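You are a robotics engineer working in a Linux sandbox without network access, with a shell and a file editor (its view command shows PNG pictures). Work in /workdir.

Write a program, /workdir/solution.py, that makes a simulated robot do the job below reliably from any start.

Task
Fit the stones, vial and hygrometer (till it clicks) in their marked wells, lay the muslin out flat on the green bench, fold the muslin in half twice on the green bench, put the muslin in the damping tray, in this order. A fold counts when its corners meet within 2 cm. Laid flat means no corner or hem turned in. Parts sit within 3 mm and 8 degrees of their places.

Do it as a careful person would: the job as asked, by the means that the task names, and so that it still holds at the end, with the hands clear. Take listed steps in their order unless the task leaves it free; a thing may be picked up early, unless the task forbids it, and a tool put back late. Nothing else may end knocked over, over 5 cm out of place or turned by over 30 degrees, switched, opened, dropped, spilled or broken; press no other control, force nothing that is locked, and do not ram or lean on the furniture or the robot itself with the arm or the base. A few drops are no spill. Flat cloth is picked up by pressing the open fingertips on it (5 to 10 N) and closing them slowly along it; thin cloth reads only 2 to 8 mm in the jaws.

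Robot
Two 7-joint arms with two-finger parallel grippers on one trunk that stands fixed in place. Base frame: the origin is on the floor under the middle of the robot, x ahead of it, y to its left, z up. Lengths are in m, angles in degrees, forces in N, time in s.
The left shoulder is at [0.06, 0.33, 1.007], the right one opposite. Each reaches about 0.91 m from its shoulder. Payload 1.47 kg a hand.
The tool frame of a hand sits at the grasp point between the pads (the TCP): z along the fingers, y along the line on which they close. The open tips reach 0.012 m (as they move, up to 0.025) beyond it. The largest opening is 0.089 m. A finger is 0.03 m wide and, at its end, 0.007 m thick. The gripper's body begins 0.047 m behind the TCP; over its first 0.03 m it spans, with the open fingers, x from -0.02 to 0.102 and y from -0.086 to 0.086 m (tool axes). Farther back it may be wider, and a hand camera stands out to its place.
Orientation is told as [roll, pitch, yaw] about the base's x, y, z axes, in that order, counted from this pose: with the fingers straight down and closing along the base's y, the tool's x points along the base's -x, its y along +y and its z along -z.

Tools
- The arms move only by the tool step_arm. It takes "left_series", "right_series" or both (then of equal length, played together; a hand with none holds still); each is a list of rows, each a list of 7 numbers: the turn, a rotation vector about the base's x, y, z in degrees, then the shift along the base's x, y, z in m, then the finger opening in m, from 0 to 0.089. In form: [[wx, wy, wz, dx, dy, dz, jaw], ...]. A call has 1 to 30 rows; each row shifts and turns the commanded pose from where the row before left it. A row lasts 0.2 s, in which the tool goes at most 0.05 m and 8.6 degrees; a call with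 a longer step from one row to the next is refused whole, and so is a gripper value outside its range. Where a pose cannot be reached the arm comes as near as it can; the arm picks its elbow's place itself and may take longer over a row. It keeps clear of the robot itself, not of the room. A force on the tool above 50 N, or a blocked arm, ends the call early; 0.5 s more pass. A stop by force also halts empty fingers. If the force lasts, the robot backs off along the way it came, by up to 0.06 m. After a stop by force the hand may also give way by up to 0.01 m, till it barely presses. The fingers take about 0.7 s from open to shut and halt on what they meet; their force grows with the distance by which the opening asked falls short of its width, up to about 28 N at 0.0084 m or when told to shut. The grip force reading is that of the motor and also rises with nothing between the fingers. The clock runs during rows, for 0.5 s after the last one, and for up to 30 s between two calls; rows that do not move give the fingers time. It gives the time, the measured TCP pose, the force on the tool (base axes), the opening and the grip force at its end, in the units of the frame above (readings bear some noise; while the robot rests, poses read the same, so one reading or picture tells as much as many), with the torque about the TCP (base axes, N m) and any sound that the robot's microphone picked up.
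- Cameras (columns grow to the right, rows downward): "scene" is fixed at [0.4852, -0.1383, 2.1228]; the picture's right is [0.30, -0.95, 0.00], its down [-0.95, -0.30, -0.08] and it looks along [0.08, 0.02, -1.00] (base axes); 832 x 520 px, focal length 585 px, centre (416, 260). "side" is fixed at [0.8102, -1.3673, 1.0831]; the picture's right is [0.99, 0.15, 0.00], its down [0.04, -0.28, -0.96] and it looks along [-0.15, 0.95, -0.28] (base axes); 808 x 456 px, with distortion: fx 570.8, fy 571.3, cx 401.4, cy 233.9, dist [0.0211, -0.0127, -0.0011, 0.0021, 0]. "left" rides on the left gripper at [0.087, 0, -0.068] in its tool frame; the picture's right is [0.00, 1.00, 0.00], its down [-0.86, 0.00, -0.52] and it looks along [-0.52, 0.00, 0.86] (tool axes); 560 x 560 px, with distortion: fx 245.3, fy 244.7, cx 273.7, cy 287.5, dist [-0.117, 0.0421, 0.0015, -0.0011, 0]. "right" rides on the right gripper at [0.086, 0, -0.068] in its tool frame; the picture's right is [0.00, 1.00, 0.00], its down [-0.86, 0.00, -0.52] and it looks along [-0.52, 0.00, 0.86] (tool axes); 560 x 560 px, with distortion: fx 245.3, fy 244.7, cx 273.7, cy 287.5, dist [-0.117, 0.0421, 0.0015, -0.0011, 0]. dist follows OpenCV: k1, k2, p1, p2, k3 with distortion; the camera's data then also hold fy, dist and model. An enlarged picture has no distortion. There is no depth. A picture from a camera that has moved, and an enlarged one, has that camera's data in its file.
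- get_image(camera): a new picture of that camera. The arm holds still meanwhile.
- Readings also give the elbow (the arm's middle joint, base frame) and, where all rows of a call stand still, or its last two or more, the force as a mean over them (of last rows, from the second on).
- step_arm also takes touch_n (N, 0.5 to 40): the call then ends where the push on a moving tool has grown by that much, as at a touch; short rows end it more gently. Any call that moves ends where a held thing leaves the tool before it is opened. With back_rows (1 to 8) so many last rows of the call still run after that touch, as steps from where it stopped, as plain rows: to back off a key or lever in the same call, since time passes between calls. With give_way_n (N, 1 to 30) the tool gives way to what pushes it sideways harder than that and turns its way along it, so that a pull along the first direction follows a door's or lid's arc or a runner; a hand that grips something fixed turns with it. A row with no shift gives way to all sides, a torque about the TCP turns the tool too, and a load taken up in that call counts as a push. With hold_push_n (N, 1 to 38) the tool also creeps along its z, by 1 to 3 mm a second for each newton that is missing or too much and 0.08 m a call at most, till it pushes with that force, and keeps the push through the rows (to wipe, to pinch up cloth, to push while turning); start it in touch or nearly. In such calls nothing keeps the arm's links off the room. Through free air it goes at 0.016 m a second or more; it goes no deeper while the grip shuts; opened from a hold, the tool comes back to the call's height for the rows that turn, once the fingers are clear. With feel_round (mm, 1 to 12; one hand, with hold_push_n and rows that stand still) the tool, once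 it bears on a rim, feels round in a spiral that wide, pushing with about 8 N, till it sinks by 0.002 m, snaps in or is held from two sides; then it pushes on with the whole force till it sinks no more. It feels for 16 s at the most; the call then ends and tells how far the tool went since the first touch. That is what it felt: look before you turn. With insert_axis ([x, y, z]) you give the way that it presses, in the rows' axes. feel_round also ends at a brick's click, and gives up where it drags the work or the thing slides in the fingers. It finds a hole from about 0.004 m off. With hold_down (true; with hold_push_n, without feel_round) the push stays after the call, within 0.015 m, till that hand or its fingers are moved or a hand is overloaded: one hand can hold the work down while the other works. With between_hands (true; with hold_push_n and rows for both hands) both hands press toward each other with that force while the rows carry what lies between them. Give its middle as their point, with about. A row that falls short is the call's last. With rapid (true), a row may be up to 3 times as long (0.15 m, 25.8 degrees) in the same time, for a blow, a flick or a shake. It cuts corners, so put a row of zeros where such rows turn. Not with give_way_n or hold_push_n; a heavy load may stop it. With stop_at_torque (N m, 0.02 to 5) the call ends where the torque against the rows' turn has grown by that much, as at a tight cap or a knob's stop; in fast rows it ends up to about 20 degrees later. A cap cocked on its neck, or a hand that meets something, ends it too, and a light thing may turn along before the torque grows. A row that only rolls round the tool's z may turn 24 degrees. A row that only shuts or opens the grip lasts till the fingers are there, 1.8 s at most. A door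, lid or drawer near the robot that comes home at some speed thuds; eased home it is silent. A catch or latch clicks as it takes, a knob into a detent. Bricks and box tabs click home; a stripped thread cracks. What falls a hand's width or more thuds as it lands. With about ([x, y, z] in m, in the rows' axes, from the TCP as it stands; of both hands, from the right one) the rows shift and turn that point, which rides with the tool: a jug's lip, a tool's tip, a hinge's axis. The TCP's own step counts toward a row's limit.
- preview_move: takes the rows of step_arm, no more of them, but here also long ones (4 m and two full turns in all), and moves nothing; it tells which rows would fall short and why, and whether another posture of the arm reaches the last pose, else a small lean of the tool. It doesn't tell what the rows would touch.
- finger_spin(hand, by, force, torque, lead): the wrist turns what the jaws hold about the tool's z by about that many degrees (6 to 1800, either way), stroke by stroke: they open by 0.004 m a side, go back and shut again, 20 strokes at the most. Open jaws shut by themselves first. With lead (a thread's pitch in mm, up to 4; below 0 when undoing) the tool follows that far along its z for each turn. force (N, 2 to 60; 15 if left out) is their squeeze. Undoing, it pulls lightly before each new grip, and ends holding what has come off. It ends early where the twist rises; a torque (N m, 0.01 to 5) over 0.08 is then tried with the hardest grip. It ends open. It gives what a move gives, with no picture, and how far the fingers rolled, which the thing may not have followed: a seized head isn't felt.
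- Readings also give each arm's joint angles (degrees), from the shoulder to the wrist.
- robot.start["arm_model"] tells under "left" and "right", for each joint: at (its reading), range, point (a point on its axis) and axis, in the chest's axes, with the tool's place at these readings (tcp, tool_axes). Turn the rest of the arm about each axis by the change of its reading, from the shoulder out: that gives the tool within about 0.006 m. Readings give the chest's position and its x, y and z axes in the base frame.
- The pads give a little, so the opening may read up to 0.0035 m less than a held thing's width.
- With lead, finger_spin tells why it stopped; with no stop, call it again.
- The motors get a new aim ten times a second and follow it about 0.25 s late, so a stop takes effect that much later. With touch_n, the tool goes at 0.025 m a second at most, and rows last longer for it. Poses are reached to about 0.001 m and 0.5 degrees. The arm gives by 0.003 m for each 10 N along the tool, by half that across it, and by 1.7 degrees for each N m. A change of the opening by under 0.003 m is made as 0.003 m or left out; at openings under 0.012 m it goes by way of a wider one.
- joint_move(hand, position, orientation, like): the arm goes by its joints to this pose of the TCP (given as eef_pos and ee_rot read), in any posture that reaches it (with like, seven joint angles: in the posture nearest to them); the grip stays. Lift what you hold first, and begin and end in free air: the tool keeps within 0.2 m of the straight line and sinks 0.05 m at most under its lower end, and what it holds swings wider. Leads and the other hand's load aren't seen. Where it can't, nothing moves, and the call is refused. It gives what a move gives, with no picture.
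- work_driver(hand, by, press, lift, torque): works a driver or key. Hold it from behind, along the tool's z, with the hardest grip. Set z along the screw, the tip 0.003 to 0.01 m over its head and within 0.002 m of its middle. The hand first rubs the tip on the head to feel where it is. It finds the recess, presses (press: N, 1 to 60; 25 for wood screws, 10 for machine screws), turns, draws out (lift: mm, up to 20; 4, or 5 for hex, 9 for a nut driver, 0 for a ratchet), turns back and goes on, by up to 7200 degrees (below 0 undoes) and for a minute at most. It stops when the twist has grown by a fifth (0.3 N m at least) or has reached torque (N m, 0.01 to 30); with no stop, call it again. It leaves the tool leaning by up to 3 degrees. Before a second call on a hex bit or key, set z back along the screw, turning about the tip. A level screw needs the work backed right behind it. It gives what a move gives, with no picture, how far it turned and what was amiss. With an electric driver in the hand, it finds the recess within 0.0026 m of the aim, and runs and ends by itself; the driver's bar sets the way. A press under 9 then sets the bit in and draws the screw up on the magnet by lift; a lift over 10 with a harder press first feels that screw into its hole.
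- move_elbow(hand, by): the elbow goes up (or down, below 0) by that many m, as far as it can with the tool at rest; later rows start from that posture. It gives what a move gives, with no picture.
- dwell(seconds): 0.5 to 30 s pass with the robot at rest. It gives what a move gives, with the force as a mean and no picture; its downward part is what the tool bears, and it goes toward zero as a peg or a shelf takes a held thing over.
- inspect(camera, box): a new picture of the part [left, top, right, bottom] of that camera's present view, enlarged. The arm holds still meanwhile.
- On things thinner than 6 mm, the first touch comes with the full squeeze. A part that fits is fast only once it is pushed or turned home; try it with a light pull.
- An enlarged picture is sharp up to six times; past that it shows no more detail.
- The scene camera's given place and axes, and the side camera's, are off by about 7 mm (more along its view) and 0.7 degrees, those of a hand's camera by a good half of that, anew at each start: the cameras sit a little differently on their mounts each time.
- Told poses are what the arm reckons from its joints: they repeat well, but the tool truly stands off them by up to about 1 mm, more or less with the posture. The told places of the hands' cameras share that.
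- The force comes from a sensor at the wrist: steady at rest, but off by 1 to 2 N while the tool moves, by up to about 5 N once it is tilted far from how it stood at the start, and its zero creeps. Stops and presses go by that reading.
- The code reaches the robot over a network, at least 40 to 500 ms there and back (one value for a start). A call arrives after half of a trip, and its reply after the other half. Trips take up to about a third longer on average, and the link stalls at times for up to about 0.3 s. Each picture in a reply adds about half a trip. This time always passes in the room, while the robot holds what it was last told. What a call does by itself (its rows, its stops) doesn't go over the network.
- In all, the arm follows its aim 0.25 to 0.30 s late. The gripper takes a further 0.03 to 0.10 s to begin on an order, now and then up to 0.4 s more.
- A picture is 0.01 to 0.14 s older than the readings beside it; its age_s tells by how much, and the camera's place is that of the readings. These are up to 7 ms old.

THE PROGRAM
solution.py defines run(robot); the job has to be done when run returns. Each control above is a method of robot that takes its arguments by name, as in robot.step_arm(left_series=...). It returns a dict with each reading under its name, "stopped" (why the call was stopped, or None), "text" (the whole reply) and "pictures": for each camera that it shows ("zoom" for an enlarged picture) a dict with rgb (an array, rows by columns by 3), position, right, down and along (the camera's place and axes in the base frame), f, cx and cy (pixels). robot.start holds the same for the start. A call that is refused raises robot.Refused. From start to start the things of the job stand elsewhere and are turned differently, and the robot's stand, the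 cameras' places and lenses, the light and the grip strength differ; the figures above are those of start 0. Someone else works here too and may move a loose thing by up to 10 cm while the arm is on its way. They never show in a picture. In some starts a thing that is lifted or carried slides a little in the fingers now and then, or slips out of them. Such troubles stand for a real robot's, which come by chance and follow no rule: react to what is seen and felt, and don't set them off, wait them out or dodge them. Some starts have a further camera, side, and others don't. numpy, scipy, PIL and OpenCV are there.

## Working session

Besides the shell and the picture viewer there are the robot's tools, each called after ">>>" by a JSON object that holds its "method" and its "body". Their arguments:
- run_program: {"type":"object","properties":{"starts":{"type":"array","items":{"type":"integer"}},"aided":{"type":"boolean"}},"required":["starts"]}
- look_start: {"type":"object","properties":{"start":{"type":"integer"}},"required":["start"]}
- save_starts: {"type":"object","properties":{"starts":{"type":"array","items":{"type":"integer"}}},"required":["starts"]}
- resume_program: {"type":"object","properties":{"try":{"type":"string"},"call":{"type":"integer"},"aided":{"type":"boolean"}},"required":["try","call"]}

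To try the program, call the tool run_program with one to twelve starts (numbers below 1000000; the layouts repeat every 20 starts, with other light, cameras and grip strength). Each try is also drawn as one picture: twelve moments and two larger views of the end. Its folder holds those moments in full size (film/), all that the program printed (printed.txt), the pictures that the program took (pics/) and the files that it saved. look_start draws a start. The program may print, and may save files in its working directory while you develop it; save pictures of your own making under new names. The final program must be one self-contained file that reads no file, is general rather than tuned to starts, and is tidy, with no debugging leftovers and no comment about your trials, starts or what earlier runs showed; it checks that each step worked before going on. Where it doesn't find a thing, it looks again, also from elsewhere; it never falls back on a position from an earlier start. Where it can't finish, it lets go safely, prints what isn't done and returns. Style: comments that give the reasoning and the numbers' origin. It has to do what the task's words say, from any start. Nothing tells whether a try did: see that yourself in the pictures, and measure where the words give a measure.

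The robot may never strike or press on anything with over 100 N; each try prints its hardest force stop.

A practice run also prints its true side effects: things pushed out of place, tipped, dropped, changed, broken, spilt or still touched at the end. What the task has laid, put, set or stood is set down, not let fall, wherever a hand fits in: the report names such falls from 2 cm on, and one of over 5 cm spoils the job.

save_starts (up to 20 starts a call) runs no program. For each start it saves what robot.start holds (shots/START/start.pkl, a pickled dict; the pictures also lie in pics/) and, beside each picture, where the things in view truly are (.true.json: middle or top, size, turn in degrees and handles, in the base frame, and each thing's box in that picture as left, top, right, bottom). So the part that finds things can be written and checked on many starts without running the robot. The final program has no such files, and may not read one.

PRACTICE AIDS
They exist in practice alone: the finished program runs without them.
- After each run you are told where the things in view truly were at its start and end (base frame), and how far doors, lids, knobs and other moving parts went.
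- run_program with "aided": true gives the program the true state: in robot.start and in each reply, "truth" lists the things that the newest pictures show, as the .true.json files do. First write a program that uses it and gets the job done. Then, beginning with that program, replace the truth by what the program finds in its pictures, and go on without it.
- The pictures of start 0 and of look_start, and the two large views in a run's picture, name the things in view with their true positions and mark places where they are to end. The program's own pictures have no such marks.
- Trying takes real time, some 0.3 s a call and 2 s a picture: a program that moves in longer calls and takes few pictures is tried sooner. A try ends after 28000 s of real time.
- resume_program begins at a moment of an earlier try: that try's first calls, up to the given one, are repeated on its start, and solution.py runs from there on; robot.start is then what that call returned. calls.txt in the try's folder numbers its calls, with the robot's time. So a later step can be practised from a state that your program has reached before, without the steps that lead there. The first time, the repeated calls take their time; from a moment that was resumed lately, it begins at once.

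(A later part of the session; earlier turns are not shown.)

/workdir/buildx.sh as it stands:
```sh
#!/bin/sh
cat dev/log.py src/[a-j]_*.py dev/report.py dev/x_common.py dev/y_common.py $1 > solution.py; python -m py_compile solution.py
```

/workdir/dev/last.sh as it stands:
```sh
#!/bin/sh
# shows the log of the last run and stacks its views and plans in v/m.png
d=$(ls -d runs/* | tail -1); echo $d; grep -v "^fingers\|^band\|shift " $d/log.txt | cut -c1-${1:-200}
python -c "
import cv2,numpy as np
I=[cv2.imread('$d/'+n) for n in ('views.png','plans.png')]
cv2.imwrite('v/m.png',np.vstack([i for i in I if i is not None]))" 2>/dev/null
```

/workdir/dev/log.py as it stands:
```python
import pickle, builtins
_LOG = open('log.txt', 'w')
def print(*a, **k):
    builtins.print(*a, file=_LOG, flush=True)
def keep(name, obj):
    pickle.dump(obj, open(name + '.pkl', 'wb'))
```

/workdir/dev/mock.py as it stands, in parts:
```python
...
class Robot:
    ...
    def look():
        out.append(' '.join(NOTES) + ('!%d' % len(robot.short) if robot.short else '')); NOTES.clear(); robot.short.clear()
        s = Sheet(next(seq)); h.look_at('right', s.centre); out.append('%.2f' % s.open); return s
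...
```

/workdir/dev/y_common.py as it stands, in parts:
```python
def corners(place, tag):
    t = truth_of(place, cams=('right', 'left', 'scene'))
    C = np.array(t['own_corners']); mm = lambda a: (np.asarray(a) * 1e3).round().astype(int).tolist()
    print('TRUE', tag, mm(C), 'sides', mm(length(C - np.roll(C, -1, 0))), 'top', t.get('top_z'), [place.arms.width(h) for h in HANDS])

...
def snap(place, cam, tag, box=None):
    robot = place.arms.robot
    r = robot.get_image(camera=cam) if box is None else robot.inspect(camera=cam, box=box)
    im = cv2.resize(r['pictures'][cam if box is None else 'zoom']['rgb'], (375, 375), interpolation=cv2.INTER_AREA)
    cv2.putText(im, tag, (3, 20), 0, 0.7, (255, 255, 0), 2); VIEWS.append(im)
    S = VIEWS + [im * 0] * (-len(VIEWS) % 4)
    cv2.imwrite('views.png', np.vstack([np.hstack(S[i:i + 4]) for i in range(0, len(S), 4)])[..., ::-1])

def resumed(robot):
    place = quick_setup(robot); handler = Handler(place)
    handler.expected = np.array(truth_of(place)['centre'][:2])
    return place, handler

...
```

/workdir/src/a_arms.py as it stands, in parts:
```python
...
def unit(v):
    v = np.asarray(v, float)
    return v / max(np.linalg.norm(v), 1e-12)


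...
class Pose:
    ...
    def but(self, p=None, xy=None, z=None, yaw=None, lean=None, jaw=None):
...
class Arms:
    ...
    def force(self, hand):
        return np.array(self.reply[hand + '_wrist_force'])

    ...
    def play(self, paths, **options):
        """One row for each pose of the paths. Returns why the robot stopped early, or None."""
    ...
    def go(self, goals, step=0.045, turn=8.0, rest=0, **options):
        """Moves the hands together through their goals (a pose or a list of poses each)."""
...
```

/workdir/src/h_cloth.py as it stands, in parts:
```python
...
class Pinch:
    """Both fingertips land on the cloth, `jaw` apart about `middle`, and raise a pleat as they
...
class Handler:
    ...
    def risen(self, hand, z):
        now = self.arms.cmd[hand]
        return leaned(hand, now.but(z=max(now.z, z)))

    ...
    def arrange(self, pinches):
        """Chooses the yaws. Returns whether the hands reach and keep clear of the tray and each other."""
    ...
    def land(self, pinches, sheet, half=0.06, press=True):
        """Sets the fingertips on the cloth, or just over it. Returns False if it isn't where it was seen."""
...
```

View /workdir/v/m.png

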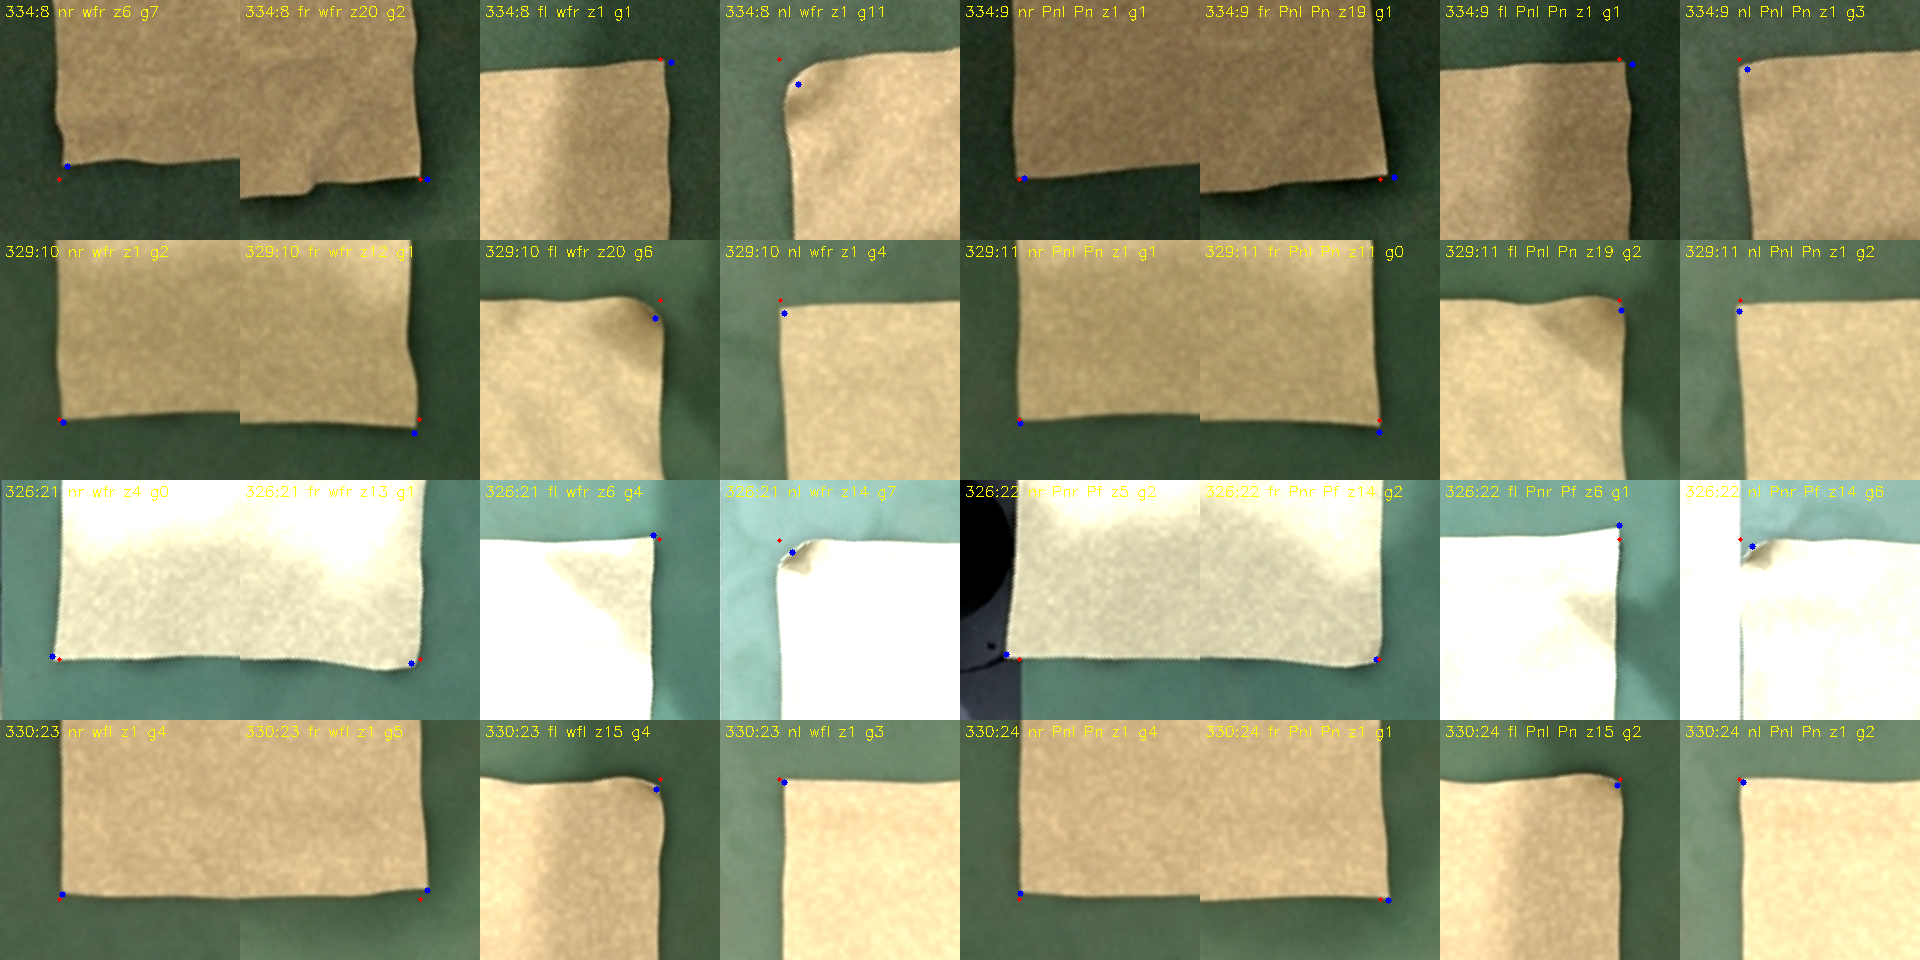

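```bash
cd /workdir && rm -rf src_bak3 && cp -r src src_bak3 && cat > dev/z1.py <<'EOF'

def geometry(sheet, w):
    index = int(np.argmax(sheet.frame @ w)); corner = sheet.frame[index]
    hems = np.array([unit(sheet.frame[k] - corner) for k in (index - 1, index - 3)])
    return corner, hems, unit(hems.sum(0))

def hold(handler, sheet, w, hand, jaw, force, seconds):
    arms = handler.arms
    corner, hems, inward = geometry(sheet, w)
    pinch = Pinch(hand, corner + 0.075 * inward, inward, 0.0, lean=-1.0 * inward)
    handler.arrange([pinch]); handler.land([pinch], None)
    pose = arms.cmd[hand]
    path = [pose] * 2 + [pose.but(jaw=j, xy=pose.xy - j / 2 * inward) for j in np.linspace(0.012, jaw, 7)]
    path += [path[-1].but(lean=pose.lean + 3 * inward)] * 3
    arms.play({hand: path}, hold_push_n=8)
    corners(handler.place, 'held')
    for _ in range(int(seconds / 6)):
        arms.play({hand: [arms.cmd[hand]] * 30}, hold_push_n=force)
    print('force', arms.force(hand)); corners(handler.place, 'held')
    arms.go({hand: handler.risen(hand, 0.82)}, step=0.02, rest=3)
    corners(handler.place, 'after %s %s %s' % (jaw, force, seconds)); snap(handler.place, hand, 'j%s f%s' % (jaw, force), [140, 140, 420, 420])

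def run(robot):
    import traceback
    try:
        place, handler = resumed(robot)
        sheet = handler.look(); corners(place, 'start')
        hold(handler, sheet, [1, 1], 'left', 0.066, 8, 24)
        hold(handler, sheet, [1, 1], 'left', 0.056, 28, 12)
        hold(handler, sheet, [1, 1], 'left', 0.046, 28, 12)
        handler.look()
    except Exception:
        print(traceback.format_exc())
EOF
./buildx.sh dev/z1.py
```

```text
(no output)
```

>>> {"method": "resume_program", "body": {"try": "039_start329", "call": 334, "aided": true}}

```text
start 329: the program ran to its end; ended at 667 s after 48 calls; force stops 0; side effects: none; picture: runs/040_start329/film.png
truly, at the start (base frame, m): damping tray middle [0.467, -0.307, 0.745], turned 57.0 degrees; clay stone middle [0.531, -0.412, 0.749], turned -123.0 degrees; clay stone middle [0.473, -0.375, 0.749], turned -123.0 degrees; clay stone middle [0.416, -0.339, 0.749], turned -123.0 degrees; water vial middle [0.497, -0.26, 0.774], turned -123.0 degrees; hygrometer middle [0.581, -0.314, 0.748], turned 57.0 degrees; muslin middle [0.578, 0.359, 0.75], its own corners [[0.61, 0.372, 0.731], [0.69, 0.347, 0.747], [0.519, 0.392, 0.748], [0.473, 0.418, 0.731]], 20% lying open; green bench top [0.63, -0.13, 0.73], turned -90.0 degrees; damper top [0.504, -0.33, 0.737], turned 57.0 degrees
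truly, at the end (base frame, m): damping tray middle [0.468, -0.307, 0.745], turned 57.0 degrees; clay stone middle [0.353, -0.243, 0.749], turned -123.0 degrees; clay stone middle [0.329, -0.28, 0.749], turned -118.0 degrees; clay stone middle [0.305, -0.317, 0.749], turned -123.0 degrees; water vial middle [0.376, -0.207, 0.774], turned -133.0 degrees; hygrometer middle [0.405, -0.162, 0.748], turned 53.0 degrees; muslin middle [0.528, 0.184, 0.732], its own corners [[0.692, 0.006, 0.741], [0.36, 0.014, 0.731], [0.368, 0.367, 0.731], [0.637, 0.305, 0.747]], 91% lying open; green bench top [0.63, -0.13, 0.73], turned -90.0 degrees; damper top [0.504, -0.33, 0.737], turned 57.0 degrees
```

```bash
cd /workdir; dev/last.sh 260
```

```text
runs/040_start329
LOOK 1  t574 a1.01 1.0 size [336, 330, 356, 350] gaps [1, 0, 2, 2] skew [1, 9, 2, 0] dent 2 z 19 true [327, 332, 342, 354, 470, 488]
TRUE start [[655, -33, 741], [323, -38, 731], [314, 316, 731], [640, 309, 749]] sides [332, 354, 327, 342] top 0.749 [0.0885, 0.0888]
TRUE held [[656, -31, 741], [324, -36, 731], [316, 318, 731], [651, 323, 730]] sides [332, 354, 335, 354] top 0.741 [0.0672, 0.0888]
force [0.  2.  8.2]
TRUE held [[656, -31, 741], [324, -36, 731], [316, 318, 731], [650, 321, 730]] sides [332, 354, 334, 352] top 0.741 [0.0675, 0.0888]
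   STOP 613.3 stopped in row 3 (left hand): the held thing left the tool; the commanded pose is now the measured one
TRUE after 0.066 8 24 [[656, -31, 741], [324, -36, 731], [316, 318, 731], [642, 311, 748]] sides [332, 354, 327, 342] top 0.748 [0.066, 0.0888]
TRUE held [[658, -30, 741], [326, -34, 731], [319, 320, 731], [648, 317, 748]] sides [332, 354, 329, 347] top 0.748 [0.0567, 0.0888]
force [-7.5 -2.  28.1]
TRUE held [[673, -15, 741], [342, -12, 731], [342, 342, 731], [641, 302, 735]] sides [331, 354, 302, 319] top 0.753 [0.0729, 0.0888]
   STOP 637.9 stopped in row 5 (left hand): the held thing left the tool; the commanded pose is now the measured one
TRUE after 0.056 28 12 [[674, -13, 741], [342, -12, 731], [342, 342, 731], [641, 310, 747]] sides [332, 354, 301, 325] top 0.747 [0.0555, 0.0888]
TRUE held [[679, -8, 741], [347, -8, 731], [345, 345, 731], [650, 310, 747]] sides [332, 353, 307, 319] top 0.747 [0.0468, 0.0888]
force [-3.1  4.6 29.5]
TRUE held [[690, 4, 741], [360, 14, 731], [368, 367, 731], [646, 304, 738]] sides [330, 353, 285, 303] top 0.75 [0.0732, 0.0888]
   STOP 661.6 stopped in row 5 (left hand): the held thing left the tool; the commanded pose is now the measured one
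TRUE after 0.046 28 12 [[692, 6, 741], [360, 14, 731], [368, 367, 731], [637, 305, 747]] sides [332, 353, 277, 304] top 0.749 [0.0447, 0.0888]
LOOK 2  t666 a0.94 0.91 size [367, 292, 316, 386] gaps [1, 32, 6, 33] skew [3, 90, 14, 90] dent 26 z 17 true [277, 304, 332, 353, 402, 485]
```

```bash
cd /workdir && cat > dev/z2.py <<'EOF'

def geometry(sheet, w):
    index = int(np.argmax(sheet.frame @ w)); corner = sheet.frame[index]
    hems = np.array([unit(sheet.frame[k] - corner) for k in (index - 1, index - 3)])
    return corner, hems, unit(hems.sum(0))

def tent(handler, sheet, w, hand, anchor, jaw, back):
    """wipe out to jaw, level, close to `back`, open again"""
    arms = handler.arms
    corner, hems, inward = geometry(sheet, w)
    pinch = Pinch(hand, corner + (anchor + 0.012) * inward, inward, 0.0, lean=-1.0 * inward)
    handler.arrange([pinch]); handler.land([pinch], None)
    pose = arms.cmd[hand]
    at = lambda j, lean=0, out=0.012: pose.but(jaw=j, xy=pose.xy - (j / 2 + out) * inward, lean=pose.lean + lean * inward)
    path = [pose] * 2 + [at(j, 0, o) for j, o in zip(np.linspace(0.012, jaw, 6), np.linspace(0, 0.012, 6))] + [at(jaw, 1)] * 3
    arms.play({hand: path}, hold_push_n=8)
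    corners(handler.place, 'held'); snap(handler.place, hand, 'held', [200, 260, 360, 420])
    pose = arms.cmd[hand]
    at = lambda j: pose.but(jaw=j, xy=pose.xy + (jaw - j) / 2 * inward)
    arms.play({hand: [at(jaw)] + [at(j) for j in np.linspace(jaw, back, 6)[1:]] + [at(back)] * 2}, hold_push_n=8)
    corners(handler.place, 'tent'); snap(handler.place, hand, 'tent', [200, 260, 360, 420])
    arms.play({hand: [at(j) for j in np.linspace(max(back, 0.014), jaw + 0.012, 7)]}, hold_push_n=8)
    corners(handler.place, 'spread'); snap(handler.place, hand, 'spread', [200, 260, 360, 420])
    arms.go({hand: handler.risen(hand, 0.82)}, step=0.02, rest=3)
    corners(handler.place, 'after %s %s %s' % (anchor, jaw, back)); snap(handler.place, hand, 'after', [140, 140, 420, 420])

def run(robot):
    import traceback
    try:
        place, handler = resumed(robot)
        sheet = handler.look(); corners(place, 'start')
        tent(handler, sheet, [1, 1], 'left', 0.04, 0.034, 0.018)
        tent(handler, sheet, [1, -1], 'right', 0.04, 0.034, 0.0)
        handler.look()
    except Exception:
        print(traceback.format_exc())
EOF
./buildx.sh dev/z2.py
```

```text
(no output)
```

>>> {"method": "resume_program", "body": {"try": "039_start329", "call": 334, "aided": true}}

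```text
start 329: the program ran to its end; ended at 615 s after 43 calls; force stops 0; side effects: none; picture: runs/041_start329/film.png
truly, at the start (base frame, m): damping tray middle [0.467, -0.307, 0.745], turned 57.0 degrees; clay stone middle [0.531, -0.412, 0.749], turned -123.0 degrees; clay stone middle [0.473, -0.375, 0.749], turned -123.0 degrees; clay stone middle [0.416, -0.339, 0.749], turned -123.0 degrees; water vial middle [0.497, -0.26, 0.774], turned -123.0 degrees; hygrometer middle [0.581, -0.314, 0.748], turned 57.0 degrees; muslin middle [0.578, 0.359, 0.75], its own corners [[0.61, 0.372, 0.731], [0.69, 0.347, 0.747], [0.519, 0.392, 0.748], [0.473, 0.418, 0.731]], 20% lying open; green bench top [0.63, -0.13, 0.73], turned -90.0 degrees; damper top [0.504, -0.33, 0.737], turned 57.0 degrees
truly, at the end (base frame, m): damping tray middle [0.468, -0.307, 0.745], turned 57.0 degrees; clay stone middle [0.353, -0.243, 0.749], turned -123.0 degrees; clay stone middle [0.329, -0.28, 0.749], turned -118.0 degrees; clay stone middle [0.305, -0.317, 0.749], turned -123.0 degrees; water vial middle [0.376, -0.207, 0.774], turned -133.0 degrees; hygrometer middle [0.405, -0.162, 0.748], turned 53.0 degrees; muslin middle [0.503, 0.141, 0.732], its own corners [[0.669, -0.029, 0.737], [0.343, -0.039, 0.731], [0.33, 0.313, 0.731], [0.66, 0.311, 0.743]], 97% lying open; green bench top [0.63, -0.13, 0.73], turned -90.0 degrees; damper top [0.504, -0.33, 0.737], turned 57.0 degrees
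```

```bash
cd /workdir; dev/last.sh 260
```

```text
runs/041_start329
LOOK 1  t574 a1.01 1.0 size [336, 331, 356, 350] gaps [0, 0, 2, 2] skew [3, 11, 2, 1] dent 2 z 19 true [327, 332, 342, 354, 470, 488]
TRUE start [[655, -33, 741], [323, -38, 731], [314, 316, 731], [640, 309, 749]] sides [332, 354, 327, 342] top 0.749 [0.0885, 0.0888]
TRUE held [[659, -30, 741], [327, -32, 731], [320, 322, 731], [658, 325, 730]] sides [332, 354, 338, 355] top 0.741 [0.0339, 0.0888]
TRUE tent [[661, -27, 741], [329, -30, 731], [322, 324, 731], [649, 317, 731]] sides [332, 354, 327, 344] top 0.741 [0.0177, 0.0888]
TRUE spread [[661, -27, 741], [329, -30, 731], [322, 324, 731], [658, 326, 730]] sides [332, 354, 336, 353] top 0.741 [0.0459, 0.0888]
TRUE after 0.04 0.034 0.018 [[661, -27, 741], [329, -30, 731], [322, 324, 731], [653, 318, 743]] sides [332, 354, 331, 345] top 0.743 [0.0456, 0.0888]
TRUE held [[674, -34, 730], [337, -34, 731], [327, 318, 731], [657, 314, 743]] sides [337, 352, 330, 349] top 0.743 [0.0888, 0.0348]
TRUE tent [[645, -13, 730], [343, -39, 731], [330, 313, 731], [660, 311, 743]] sides [303, 352, 330, 325] top 0.753 [0.0888, 0.0]
TRUE spread [[670, -27, 730], [343, -39, 731], [330, 313, 731], [660, 311, 743]] sides [327, 352, 330, 338] top 0.743 [0.0888, 0.0465]
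TRUE after 0.04 0.034 0.0 [[669, -29, 737], [343, -39, 731], [330, 313, 731], [660, 311, 743]] sides [326, 352, 330, 340] top 0.743 [0.0888, 0.0459]
LOOK 2  t615 a0.99 0.97 size [331, 331, 355, 350] gaps [1, 4, 2, 3] skew [0, 12, 10, 2] dent 5 z 13 true [326, 330, 340, 352, 472, 482]
```

View /workdir/v/m.png

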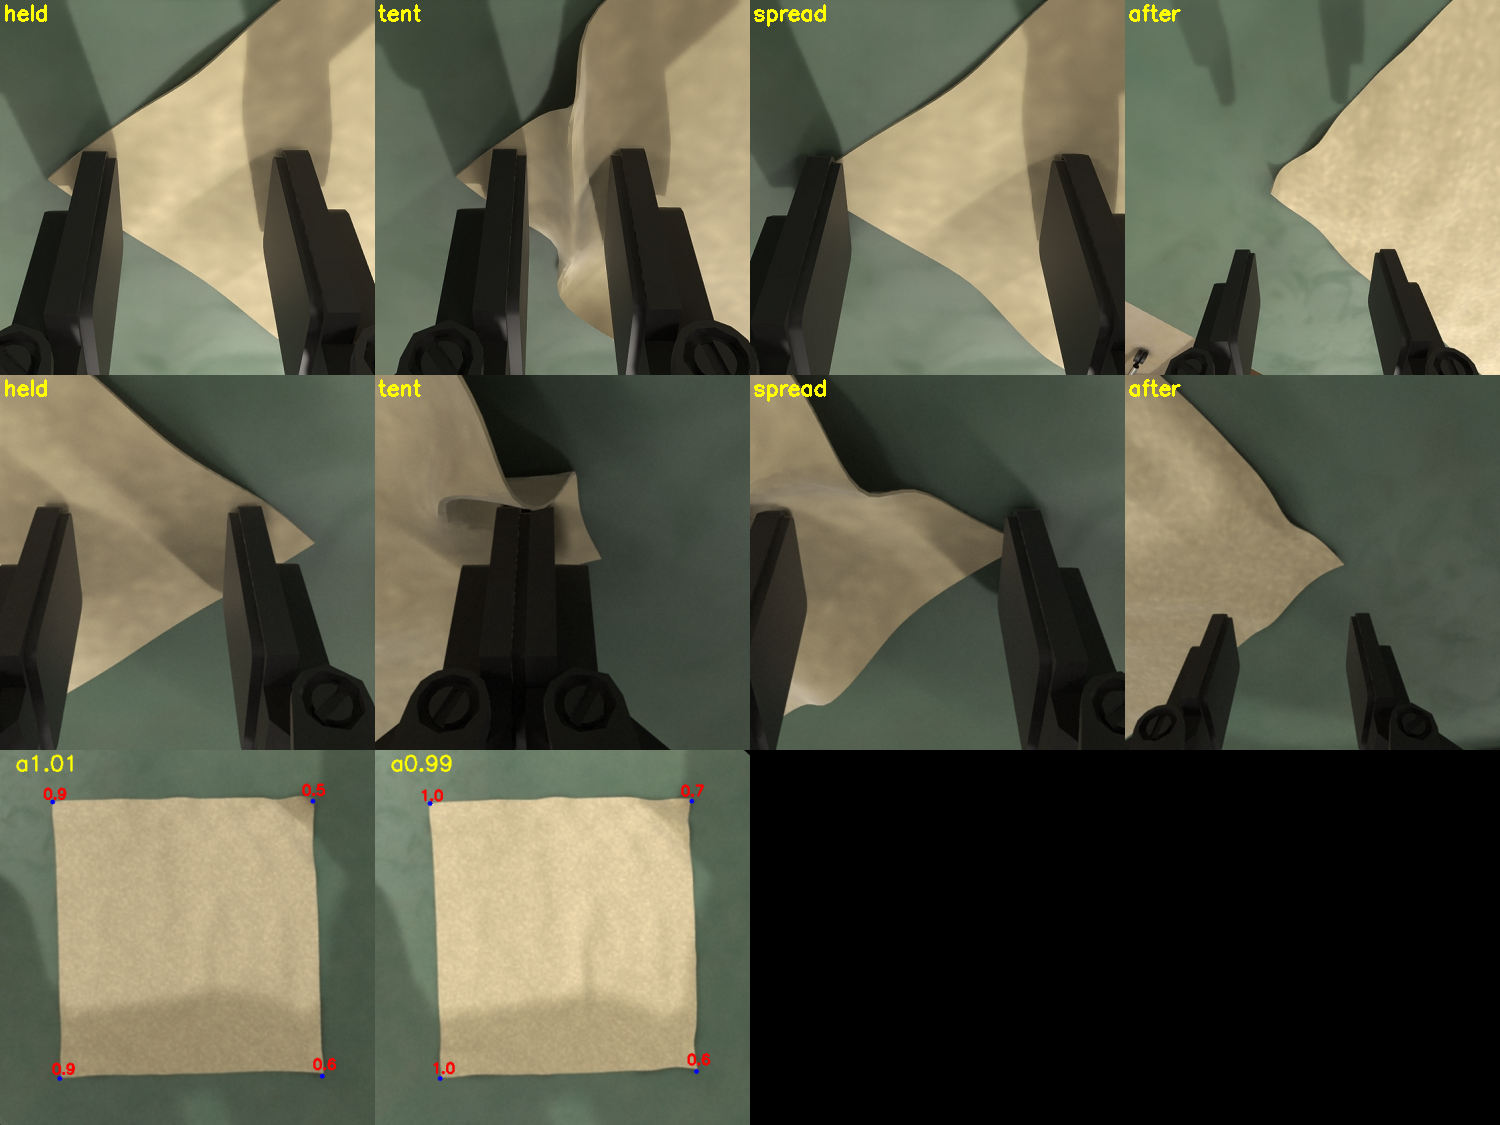

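```bash
cd /workdir; ls; wc -l src/*; cat build.sh; cat buildx.sh
```

```text
__pycache__
build.sh
buildx.sh
dev
pics
runs
shots
solution.py
src
src_bak1
src_bak2
src_bak3
start0
v
  240 src/a_arms.py
  181 src/b_eyes.py
  139 src/c_tray.py
   43 src/d_parts.py
  100 src/e_bench.py
  168 src/f_fit.py
  115 src/g_sheet.py
  238 src/h_cloth.py
  248 src/i_flatten.py
  170 src/j_fold.py
   41 src/k_run.py
 1683 total
#!/bin/sh
cat dev/log.py src/[a-k]_*.py dev/report.py > solution.py; python -m py_compile solution.py
#!/bin/sh
cat dev/log.py src/[a-j]_*.py dev/report.py dev/x_common.py dev/y_common.py $1 > solution.py; python -m py_compile solution.py
```

```bash
cd /workdir; cat src/g_sheet.py src/h_cloth.py
```

```text
# ---------------------------------------------------------------- seeing the muslin

SIDES = np.array([0.331, 0.353])        # the muslin's two sides
CLOTH_Z = BENCH_Z + 0.002


def evenly(outline, step=0.001):
    """The outline, smoothed, running anticlockwise, with a point each millimetre."""
    line = ndimage.gaussian_filter1d(outline, 1.2, axis=0, mode='wrap')
    if np.sum(cross(line, np.roll(line, -1, 0))) < 0:
        line = line[::-1]
    line = np.vstack([line, line[:1]])
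    way = np.r_[0, np.cumsum(length(np.diff(line, axis=0)))]
    return np.stack([np.interp(np.arange(0, way[-1], step), way, values) for values in line.T], -1)


def cloth_mask(place, plan, view):
    """Where the view shows the muslin, and where it could. The muslin looks 0.25 warmer than the
    bench. So do the floor and the parts, which are left out, and the tray, which is 0.14 less yellow."""
    tray = place.tray
    z = CLOTH_Z + 0.01 * (tray.floor_at(plan.places.mean((0, 1))) == BAY_Z)
    warm, yellow, shown = plan.tints(view, z, 1.2, shade=1.3)
    shown &= ndimage.binary_erosion(plan.region(place.bench), iterations=int(0.006 / plan.cell))
    shown &= ~plan.region(tray.xy([0, WELL_V] + [0.135, 0.052] * SQUARE))
    mask = (shown & (warm > 0.12) & ((yellow > 0) | ~plan.region(tray.outline(0.03)))).astype(np.uint8)
    return cv2.morphologyEx(mask, cv2.MORPH_OPEN, np.ones((3, 3), np.uint8)) > 0, shown


class Corner:
    """A tip of the muslin's outline. `hems` point from it along the outline, backward and forward.
    The score is 1 for a sharp right angle between long straight hems, and less for a fold's end."""

    def __init__(self, outline, index):
        self.index, self.p, count = index, outline[index], len(outline)
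        self.hems, middles, straight = [], [], []
        for way in (-1, 1):
            near = outline[(index + way * np.arange(4, 32)) % count]
            middles.append(near.mean(0))
            hem = np.linalg.svd(near - middles[-1])[2][0]
            self.hems.append(hem * np.sign(hem @ (middles[-1] - self.p)))
            runs = (outline[(index + way * np.arange(3, k)) % count] for k in range(20, 90, 10))
            straight.append(sum(abs(cross(r - r[0], unit(r[-1] - r[0]))).max() < 0.0015 + 4e-5 * len(r) for r in runs))
        back, forth = self.hems
        self.angle = np.degrees(np.arccos(np.clip(back @ forth, -1, 1)))
        apex = middles[0] + back * cross(middles[1] - middles[0], forth) / (cross(back, forth) + 1e-9)
        self.blunt = length(outline[(index + np.arange(-8, 9)) % count] - apex).min()
        self.score = (np.exp(-((self.angle - 90) / 18) ** 2 - (max(self.blunt - 0.002, 0) / 0.003) ** 2)
                      * (0.45 + 0.55 * min(straight) / 7))
        self.inward = unit(outline[(index + np.arange(-45, 46)) % count].mean(0) - self.p)


def corners_of(outline):
    """The places where the outline turns left by more than 22 degrees within 14 mm."""
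    before, after = outline - np.roll(outline, 14, 0), np.roll(outline, -14, 0) - outline
    turn = np.degrees(np.arctan2(cross(before, after), np.sum(before * after, 1)))
    peaks = (turn == ndimage.maximum_filter1d(turn, 41, mode='wrap')) & (turn > 22)
    return [Corner(outline, index) for index in np.flatnonzero(peaks)]


def frame_of(outline):
    """The four points, anticlockwise, where the straight lines through the outline's sides meet."""
    box = cv2.boxPoints(cv2.minAreaRect(outline.astype(np.float32))).astype(float)
    box = box if cross(box[1] - box[0], box[2] - box[1]) > 0 else box[::-1]
    lines = []
    for start, end, opposite in zip(box, np.roll(box, -1, 0), np.roll(box, 1, 0)):
        way = unit(end - start)
        along, inward = (outline - start) @ way, (outline - start) @ left_of(way)
        side = (abs(along / length(end - start) - 0.5) < 0.36) & (inward < length(opposite - start) / 2)
        if side.sum() < 10:
            return box
        slope, offset = np.polyfit(along[side], inward[side], 1)
        lines.append((start + offset * left_of(way), way + slope * left_of(way)))
    return np.array([p + u * cross(q - p, v) / cross(u, v) for (p, u), (q, v) in zip(lines[-1:] + lines, lines)])


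class Sheet:
    """The muslin as seen from above. `open` is the share of its area that shows. Of its frame,
    `gaps` tell how far the cloth stays short of each corner, `skews` how far its tip there is off
    a right angle, `dent` how far a side strays from its line, and `size` the lengths of the two
    short and the two long sides."""

    def __init__(self, outline):
        self.outline = evenly(outline)
        self.open = area(self.outline) / SIDES.prod()
        self.corners, self.frame = corners_of(self.outline), frame_of(self.outline)
        self.centre = (self.outline.min(0) + self.outline.max(0)) / 2
        self.gaps = np.array([max(-depth_in(self.outline, p), 0) for p in self.frame])
        self.skews = np.array([min((abs(c.angle - 90) for c in self.corners if length(c.p - p) < 0.03), default=90)
                               for p in self.frame])
        self.dent = max((abs(depth_in(self.frame, p)) for p in self.outline[::3]
                         if length(self.frame - p).min() > 0.04), default=1.0)
        sides = length(np.roll(self.frame, -1, 0) - self.frame)
        self.size = np.array(sorted((sides[0::2], sides[1::2]), key=sum))

    @property
    def shortfall(self):
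        return (SIDES - self.size.T).max()

    @property
    def turned_in(self):
        """For each corner: even the smallest tip that can be tucked in blunts it by over 20 degrees."""
        return (self.gaps > 0.012) | (self.skews > 19)

    @property
    def flat(self):
        """Ripples take up to 13 mm off a side; a hem that is turned in takes more."""
        return not self.turned_in.any() and self.dent <= 0.01 and self.shortfall <= 0.0135


def middles_of(sheet):
    """The middles of the sheet's near, right, far and left side."""
    middles = (sheet.frame + np.roll(sheet.frame, -1, 0)) / 2
    return np.roll(middles, -np.argmin(middles[:, 0]), 0)


# ---------------------------------------------------------------- handling the muslin

PARKED = {'left': Pose([0.40, 0.50, 1.0], 180, jaw=OPEN), 'right': Pose([0.40, -0.50, 1.0], 180, jaw=OPEN)}
LET_GO_Z = 0.762                # the shut fingertips are then 7 mm over the bench


class Pinch:
    """Both fingertips land on the cloth, `jaw` apart about `middle`, and raise a pleat as they
    close. With `draw`, the finger that `way` points to stands still and the other comes to it."""

    def __init__(self, hand, middle, way, jaw, draw=True, lean=(0, 0)):
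        self.hand, self.middle, self.way, self.jaw = hand, np.array(middle, float), unit(way), jaw
        self.draw, self.lean, self.floor, self.yaw = draw, lean, BENCH_Z, None

    @property
    def pleat(self):
        return self.middle + self.draw * self.jaw / 2 * self.way

    def pose(self, above):
        """The fingertips so far above the cloth. The hand leans only about the line on which it
        closes, so that both tips come down together."""
        shoulder, across = SHOULDER[self.hand][:2], left_of(self.way)
        farthest = max(self.middle, self.pleat, key=lambda xy: length(xy - shoulder))
        across = across if across @ (farthest - shoulder) > 0 else -across
        pose = leaned(self.hand, Pose([*farthest, 0.76 + above], self.yaw or 0, self.lean, self.jaw), across, most=30)
        z = pose.axes[:, 2]
        tips = at_height(self.middle, self.floor + 0.002 + above + 0.015 * length(z[:2]))
        return pose.but(p=tips - tip_length(self.jaw) * z)

    def way_now(self, pose):
        return toward(heading(self.way) + pose.yaw - self.yaw)


def apart(a, b):
    """Distance between two convex outlines (or lines) that don't cross."""
    return min(-depth_in(one, p) for one, two in ((a, b), (b, a)) for p in two)


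def footprint(xy, yaw):
    """What a gripper and its camera cover, seen from above."""
    return xy + np.array([[0.04, -0.09], [0.04, 0.09], [-0.125, 0.09], [-0.125, -0.09]]) @ toward(np.array([yaw, yaw + 90]))


class Handler:
    """Sees, pinches, carries and lets go of the muslin. It is worked on between the tray and the
    bench's left edge, about the line y = middle."""

    def __init__(self, place):
        self.place, self.arms, self.eyes = place, place.arms, place.eyes
        # Nearer than 0.30 m the arms would meet the trunk.
        self.near = max(place.bench[:, 0].min() + 0.04, 0.30)
        # The vial stands as high as the gripper's body comes down, which reaches 0.125 m out.
        self.vial = place.tray.well(3)
        low, high = max(place.tray.outline(0.04)[:, 1].max(), self.vial[1] + 0.115), place.bench[:, 1].max() - 0.02
        self.middle, self.room = min((low + high) / 2, max(0.1, low + 0.21)), high - low
        self.expected, self.doubted, self.misses, self.holding = None, None, 0, []
        print('band', round(low, 3), round(high, 3), 'middle', round(self.middle, 3), 'near', round(self.near, 3))  #DEV

    def risen(self, hand, z):
        now = self.arms.cmd[hand]
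        return leaned(hand, now.but(z=max(now.z, z)))

    def travel(self, goals):
        """The hands rise and go to their goals. A hand without one makes room, unless it holds the cloth."""
        free = [hand for hand in HANDS if all(pinch.hand != hand for pinch in self.holding)]
        goals = {hand: goals.get(hand, [PARKED[hand]]) for hand in free}
        for _ in range(2):
            if not self.arms.go({hand: [self.risen(hand, 0.86)] + goals[hand] for hand in free}, step=0.048):
                return True
            self.arms.go({hand: self.risen(hand, 1.0) for hand in free})
            for hand in free:
                self.arms.unwind(hand)
        return False

    def look_at(self, hand, xy):
        """Takes the camera 0.5 m above xy, but no farther out than the arm can hold it upright."""
        out = xy - SHOULDER[hand][:2]
        camera = at_height(SHOULDER[hand][:2] + unit(out) * np.clip(length(out), 0.42, 0.56), BENCH_Z + 0.5)
        self.travel({hand: [self.eyes.pose_to_see(hand, camera, at_height(xy, BENCH_Z))]})
        for each in HANDS:
            self.arms.unwind(each)

    def blob(self, view, plan):
        found = plan.outlines(cloth_mask(self.place, plan, view)[0])
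        return found[0] if found and area(found[0]) > 0.004 else None

    def search(self):
        """Looks for the muslin in wide views, over one part of the bench after another."""
        plan = Map(self.place.bench.mean(0), 0.75, 0.003)
        for hand, x, y in (('left', 0.55, 0.25), ('right', 0.55, -0.05), ('left', 0.75, 0.1), ('right', 0.7, -0.4)):
            self.look_at(hand, np.array([x, y]))
            outline = self.blob(self.eyes.look(hand), plan)
            if outline is not None:
                return outline.mean(0)
        raise Failed('the muslin was not found on the bench')

    def look(self):
        """The muslin, seen whole. The right camera is the better measured one."""
        for _ in range(5):
            xy = self.search() if self.expected is None else self.expected
            hand = 'left' if xy[1] > self.middle + 0.1 else 'right'
            self.look_at(hand, xy)
            # This part of the picture is free of the fingers.
            view = self.eyes.look(hand, [100, 10, 450, 360])
            outline = self.blob(view, Map(xy, 0.4, 0.001))
            self.expected = None if outline is None else (outline.min(0) + outline.max(0)) / 2
            if outline is not None and view.holds(view.pixel(at_height(outline, CLOTH_Z)), 6).all():
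                sheet = Sheet(outline)
                report(self, view, sheet)  #DEV
                return sheet
            print('   look again')  #DEV
        raise Failed('the muslin could not be seen whole')

    def shift_seen(self, hand, sheet, xy, half):
        """How far the sheet lies off where it was seen, by a close look round xy; None if it has moved."""
        near, wide = Map(xy, half, 0.001), Map(xy, half + 0.02, 0.001)
        mask, shown = cloth_mask(self.place, near, self.eyes.zoom(hand, at_height(xy, CLOTH_Z), 1.2 * half))
        seen, known = (np.where(m, 1, -1).astype(np.float32) for m in (mask, wide.region(sheet.outline)))
        agree = cv2.matchTemplate(known, seen * shown, cv2.TM_CCORR) / max(shown.sum(), 1)
        shifts = 0.02 - 0.001 * np.indices(agree.shape)[::-1].reshape(2, -1).T
        # Along a straight hem any shift fits; the smallest is taken.
        best = np.argmax(agree.ravel() - 2 * length(shifts))
        print('   shift', hand, (shifts[best] * 1e3).round(), agree.ravel()[best].round(2))  #DEV
        return shifts[best] if agree.ravel()[best] > 0.75 and length(shifts[best]) < 0.017 else None

    def arrange(self, pinches):
        """Chooses the yaws. Returns whether the hands reach and keep clear of the tray and each other."""
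        for pinch in pinches:
            pinch.floor = self.place.tray.floor_at(pinch.middle)
            room = depth_in(self.place.tray.outline(), pinch.middle)
            if (spare_reach(pinch.hand, pinch.pose(0.06)) < 0.018 or length(pinch.middle - self.vial) < 0.11
                    or abs(room) < 0.035 or pinch.floor == STRIP_Z or pinch.middle[0] < 0.25):
                return False
        if len(pinches) == 1:
            pinch, = pinches
            pinch.yaw = self.arms.wrist_yaw(pinch.hand, pinch.middle, heading(pinch.way) + 90,
                                            near=azimuth(pinch.hand, pinch.middle) + 180)
            return True
        left, right = pinches
        turn = wrap(90 - heading(left.pleat - right.pleat))
        if abs(turn) > 105 or apart(*(np.array([SHOULDER[p.hand][:2], p.pleat]) for p in pinches)) < 0.12:
            return False
        options = []
        for pinch, side in zip(pinches, (1, -1)):
            # The wrist has to hold the yaw here, and all along the way on which the cloth is laid.
            later = [azimuth(pinch.hand, [x, self.middle + side * y]) - turn for x in (0.3, 0.75) for y in (0.08, 0.2)]
            stops = [azimuth(pinch.hand, pinch.middle), *later]
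            yaws = heading(pinch.way) + 90 + 180 * np.arange(-2, 4)
            options.append(yaws[(yaws > max(stops) + 10) & (yaws < min(stops) + 350)])

        def room(yaws):
            return min(apart(footprint(left.pleat, yaws[0]), footprint(right.pleat, yaws[1])), 0.1)

        yaws = max(itertools.product(*options), key=lambda y: room(y) - 1e-5 * sum(abs(np.array(y) - 180)), default=None)
        if yaws is None or room(yaws) < 0.025:
            return False
        left.yaw, right.yaw = yaws
        return True

    def land(self, pinches, sheet, half=0.06, press=True):
        """Sets the fingertips on the cloth, or just over it. Returns False if it isn't where it was seen."""
        arms = self.arms
        if not self.travel({p.hand: [p.pose(0.14).but(jaw=OPEN), p.pose(0.06).but(jaw=OPEN)] for p in pinches}):
            return False
        for pinch in pinches if sheet else []:
            shift = self.shift_seen(pinch.hand, sheet, pinch.middle, half)
            if shift is not None:
                pinch.middle += shift
            elif self.doubted is None or length(self.doubted - sheet.centre) > 0.01:
                # A tall heap looks different from near by. If it is seen here again, it has not moved.
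                self.doubted = sheet.centre
                return False
        arms.go({p.hand: [p.pose(0.04), p.pose(0.012)] for p in pinches}, step=0.02)
        return not press or all(arms.touch_down(p.hand, p.pose(-0.01).z) for p in pinches)

    def pinch(self, pinches, sheet, least=0.0013, half=0.06, press=True):
        """Pinches and lifts by 3 cm. Returns whether all hold; if not, all that is held is let go.
        A ridge that already stands is taken 12 mm up, for a fingertip that grazed the flat cloth
        would drag one side in."""
        arms, more = self.arms, self.misses % 3
        for pinch in pinches:
            # After a miss the fingers take in more cloth, farther from its edge.
            pinch.jaw += 0.01 * more
            pinch.middle += 0.009 * more * pinch.draw * pinch.way
        if not self.land(pinches, sheet, half, press):
            self.let_go(smooth=True)
            return False
        paths = {}
        for pinch in pinches:
            pose, drawn = arms.cmd[pinch.hand], pinch.pleat - pinch.middle
            jaws = [pinch.jaw] * 3 + [*np.linspace(pinch.jaw, 0.014, 7)[1:], 0, 0]
            paths[pinch.hand] = [pose.but(jaw=jaw, xy=pose.xy + (1 - jaw / pinch.jaw) * drawn) for jaw in jaws]
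        arms.play(paths, **({'hold_push_n': 8 + more} if press else {}))
        arms.go({p.hand: arms.cmd[p.hand].but(z=arms.cmd[p.hand].z + 0.03) for p in pinches})
        print('   widths', [arms.width(p.hand) for p in pinches], [p.middle.round(3).tolist() for p in pinches], [round(p.yaw) for p in pinches])  #DEV
        held = all(arms.width(p.hand) > least for p in pinches)
        self.misses, self.holding = 0 if held else self.misses + 1, self.holding + pinches
        if not held:
            self.let_go(smooth=True)
        return held

    def carry(self, stations, **options):
        """Moves through the stations (a pose for each hand). If the cloth slips from a hand or an
        arm is stopped, what is still held is set down in the middle. Returns whether all went well."""
        arms, pinches = self.arms, self.holding
        stopped = arms.go({p.hand: [leaned(p.hand, each[p.hand]) for each in stations] for p in pinches}, **options)
        if not stopped and all(arms.width(p.hand) > 0.0005 for p in pinches):
            return True
        print('   LOST', stopped, [arms.width(p.hand) for p in pinches])  #DEV
        middle = np.mean([arms.cmd[p.hand].xy for p in pinches], 0)
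        over = {p.hand: arms.cmd[p.hand].but(xy=arms.cmd[p.hand].xy - middle + [0.5, self.middle], lean=(0, 0),
                                             z=max(arms.cmd[p.hand].z, 1.0)) for p in pinches}
        arms.go({hand: [arms.cmd[hand].but(z=pose.z), leaned(hand, pose), leaned(hand, pose.but(z=0.78))]
                 for hand, pose in over.items()}, step=0.03)
        self.let_go()
        self.expected = None
        return False

    def let_go(self, smooth=False, then=None):
        """Opens as the pinch closed, backward. To smooth, the fingertips press meanwhile and so
        spread the pleat, whose crease would stay otherwise; `then` is a last stroke for each hand."""
        arms, paths, pinches, self.holding = self.arms, {}, self.holding, []
        if not pinches:
            return
        for pinch in pinches:
            if smooth:
                arms.touch_down(pinch.hand, pinch.floor + 0.015, force=2.5)
            pose = arms.cmd[pinch.hand]
            back = -pinch.way_now(pose) * pinch.draw / 2
            path = [pose] * (2 if smooth else 0) + [pose.but(jaw=jaw, xy=pose.xy + jaw * back)
                                          for jaw in np.linspace(0.014, pinch.jaw + 0.004, 6)]
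            if then:
                path += [path[-1].but(xy=path[-1].xy + part * then[pinch.hand]) for part in np.linspace(0.2, 1, 5)]
            paths[pinch.hand] = path
        arms.play(paths, **({'hold_push_n': 4} if smooth else {}))
        arms.go({p.hand: self.risen(p.hand, 0.82) for p in pinches}, step=0.02)
```

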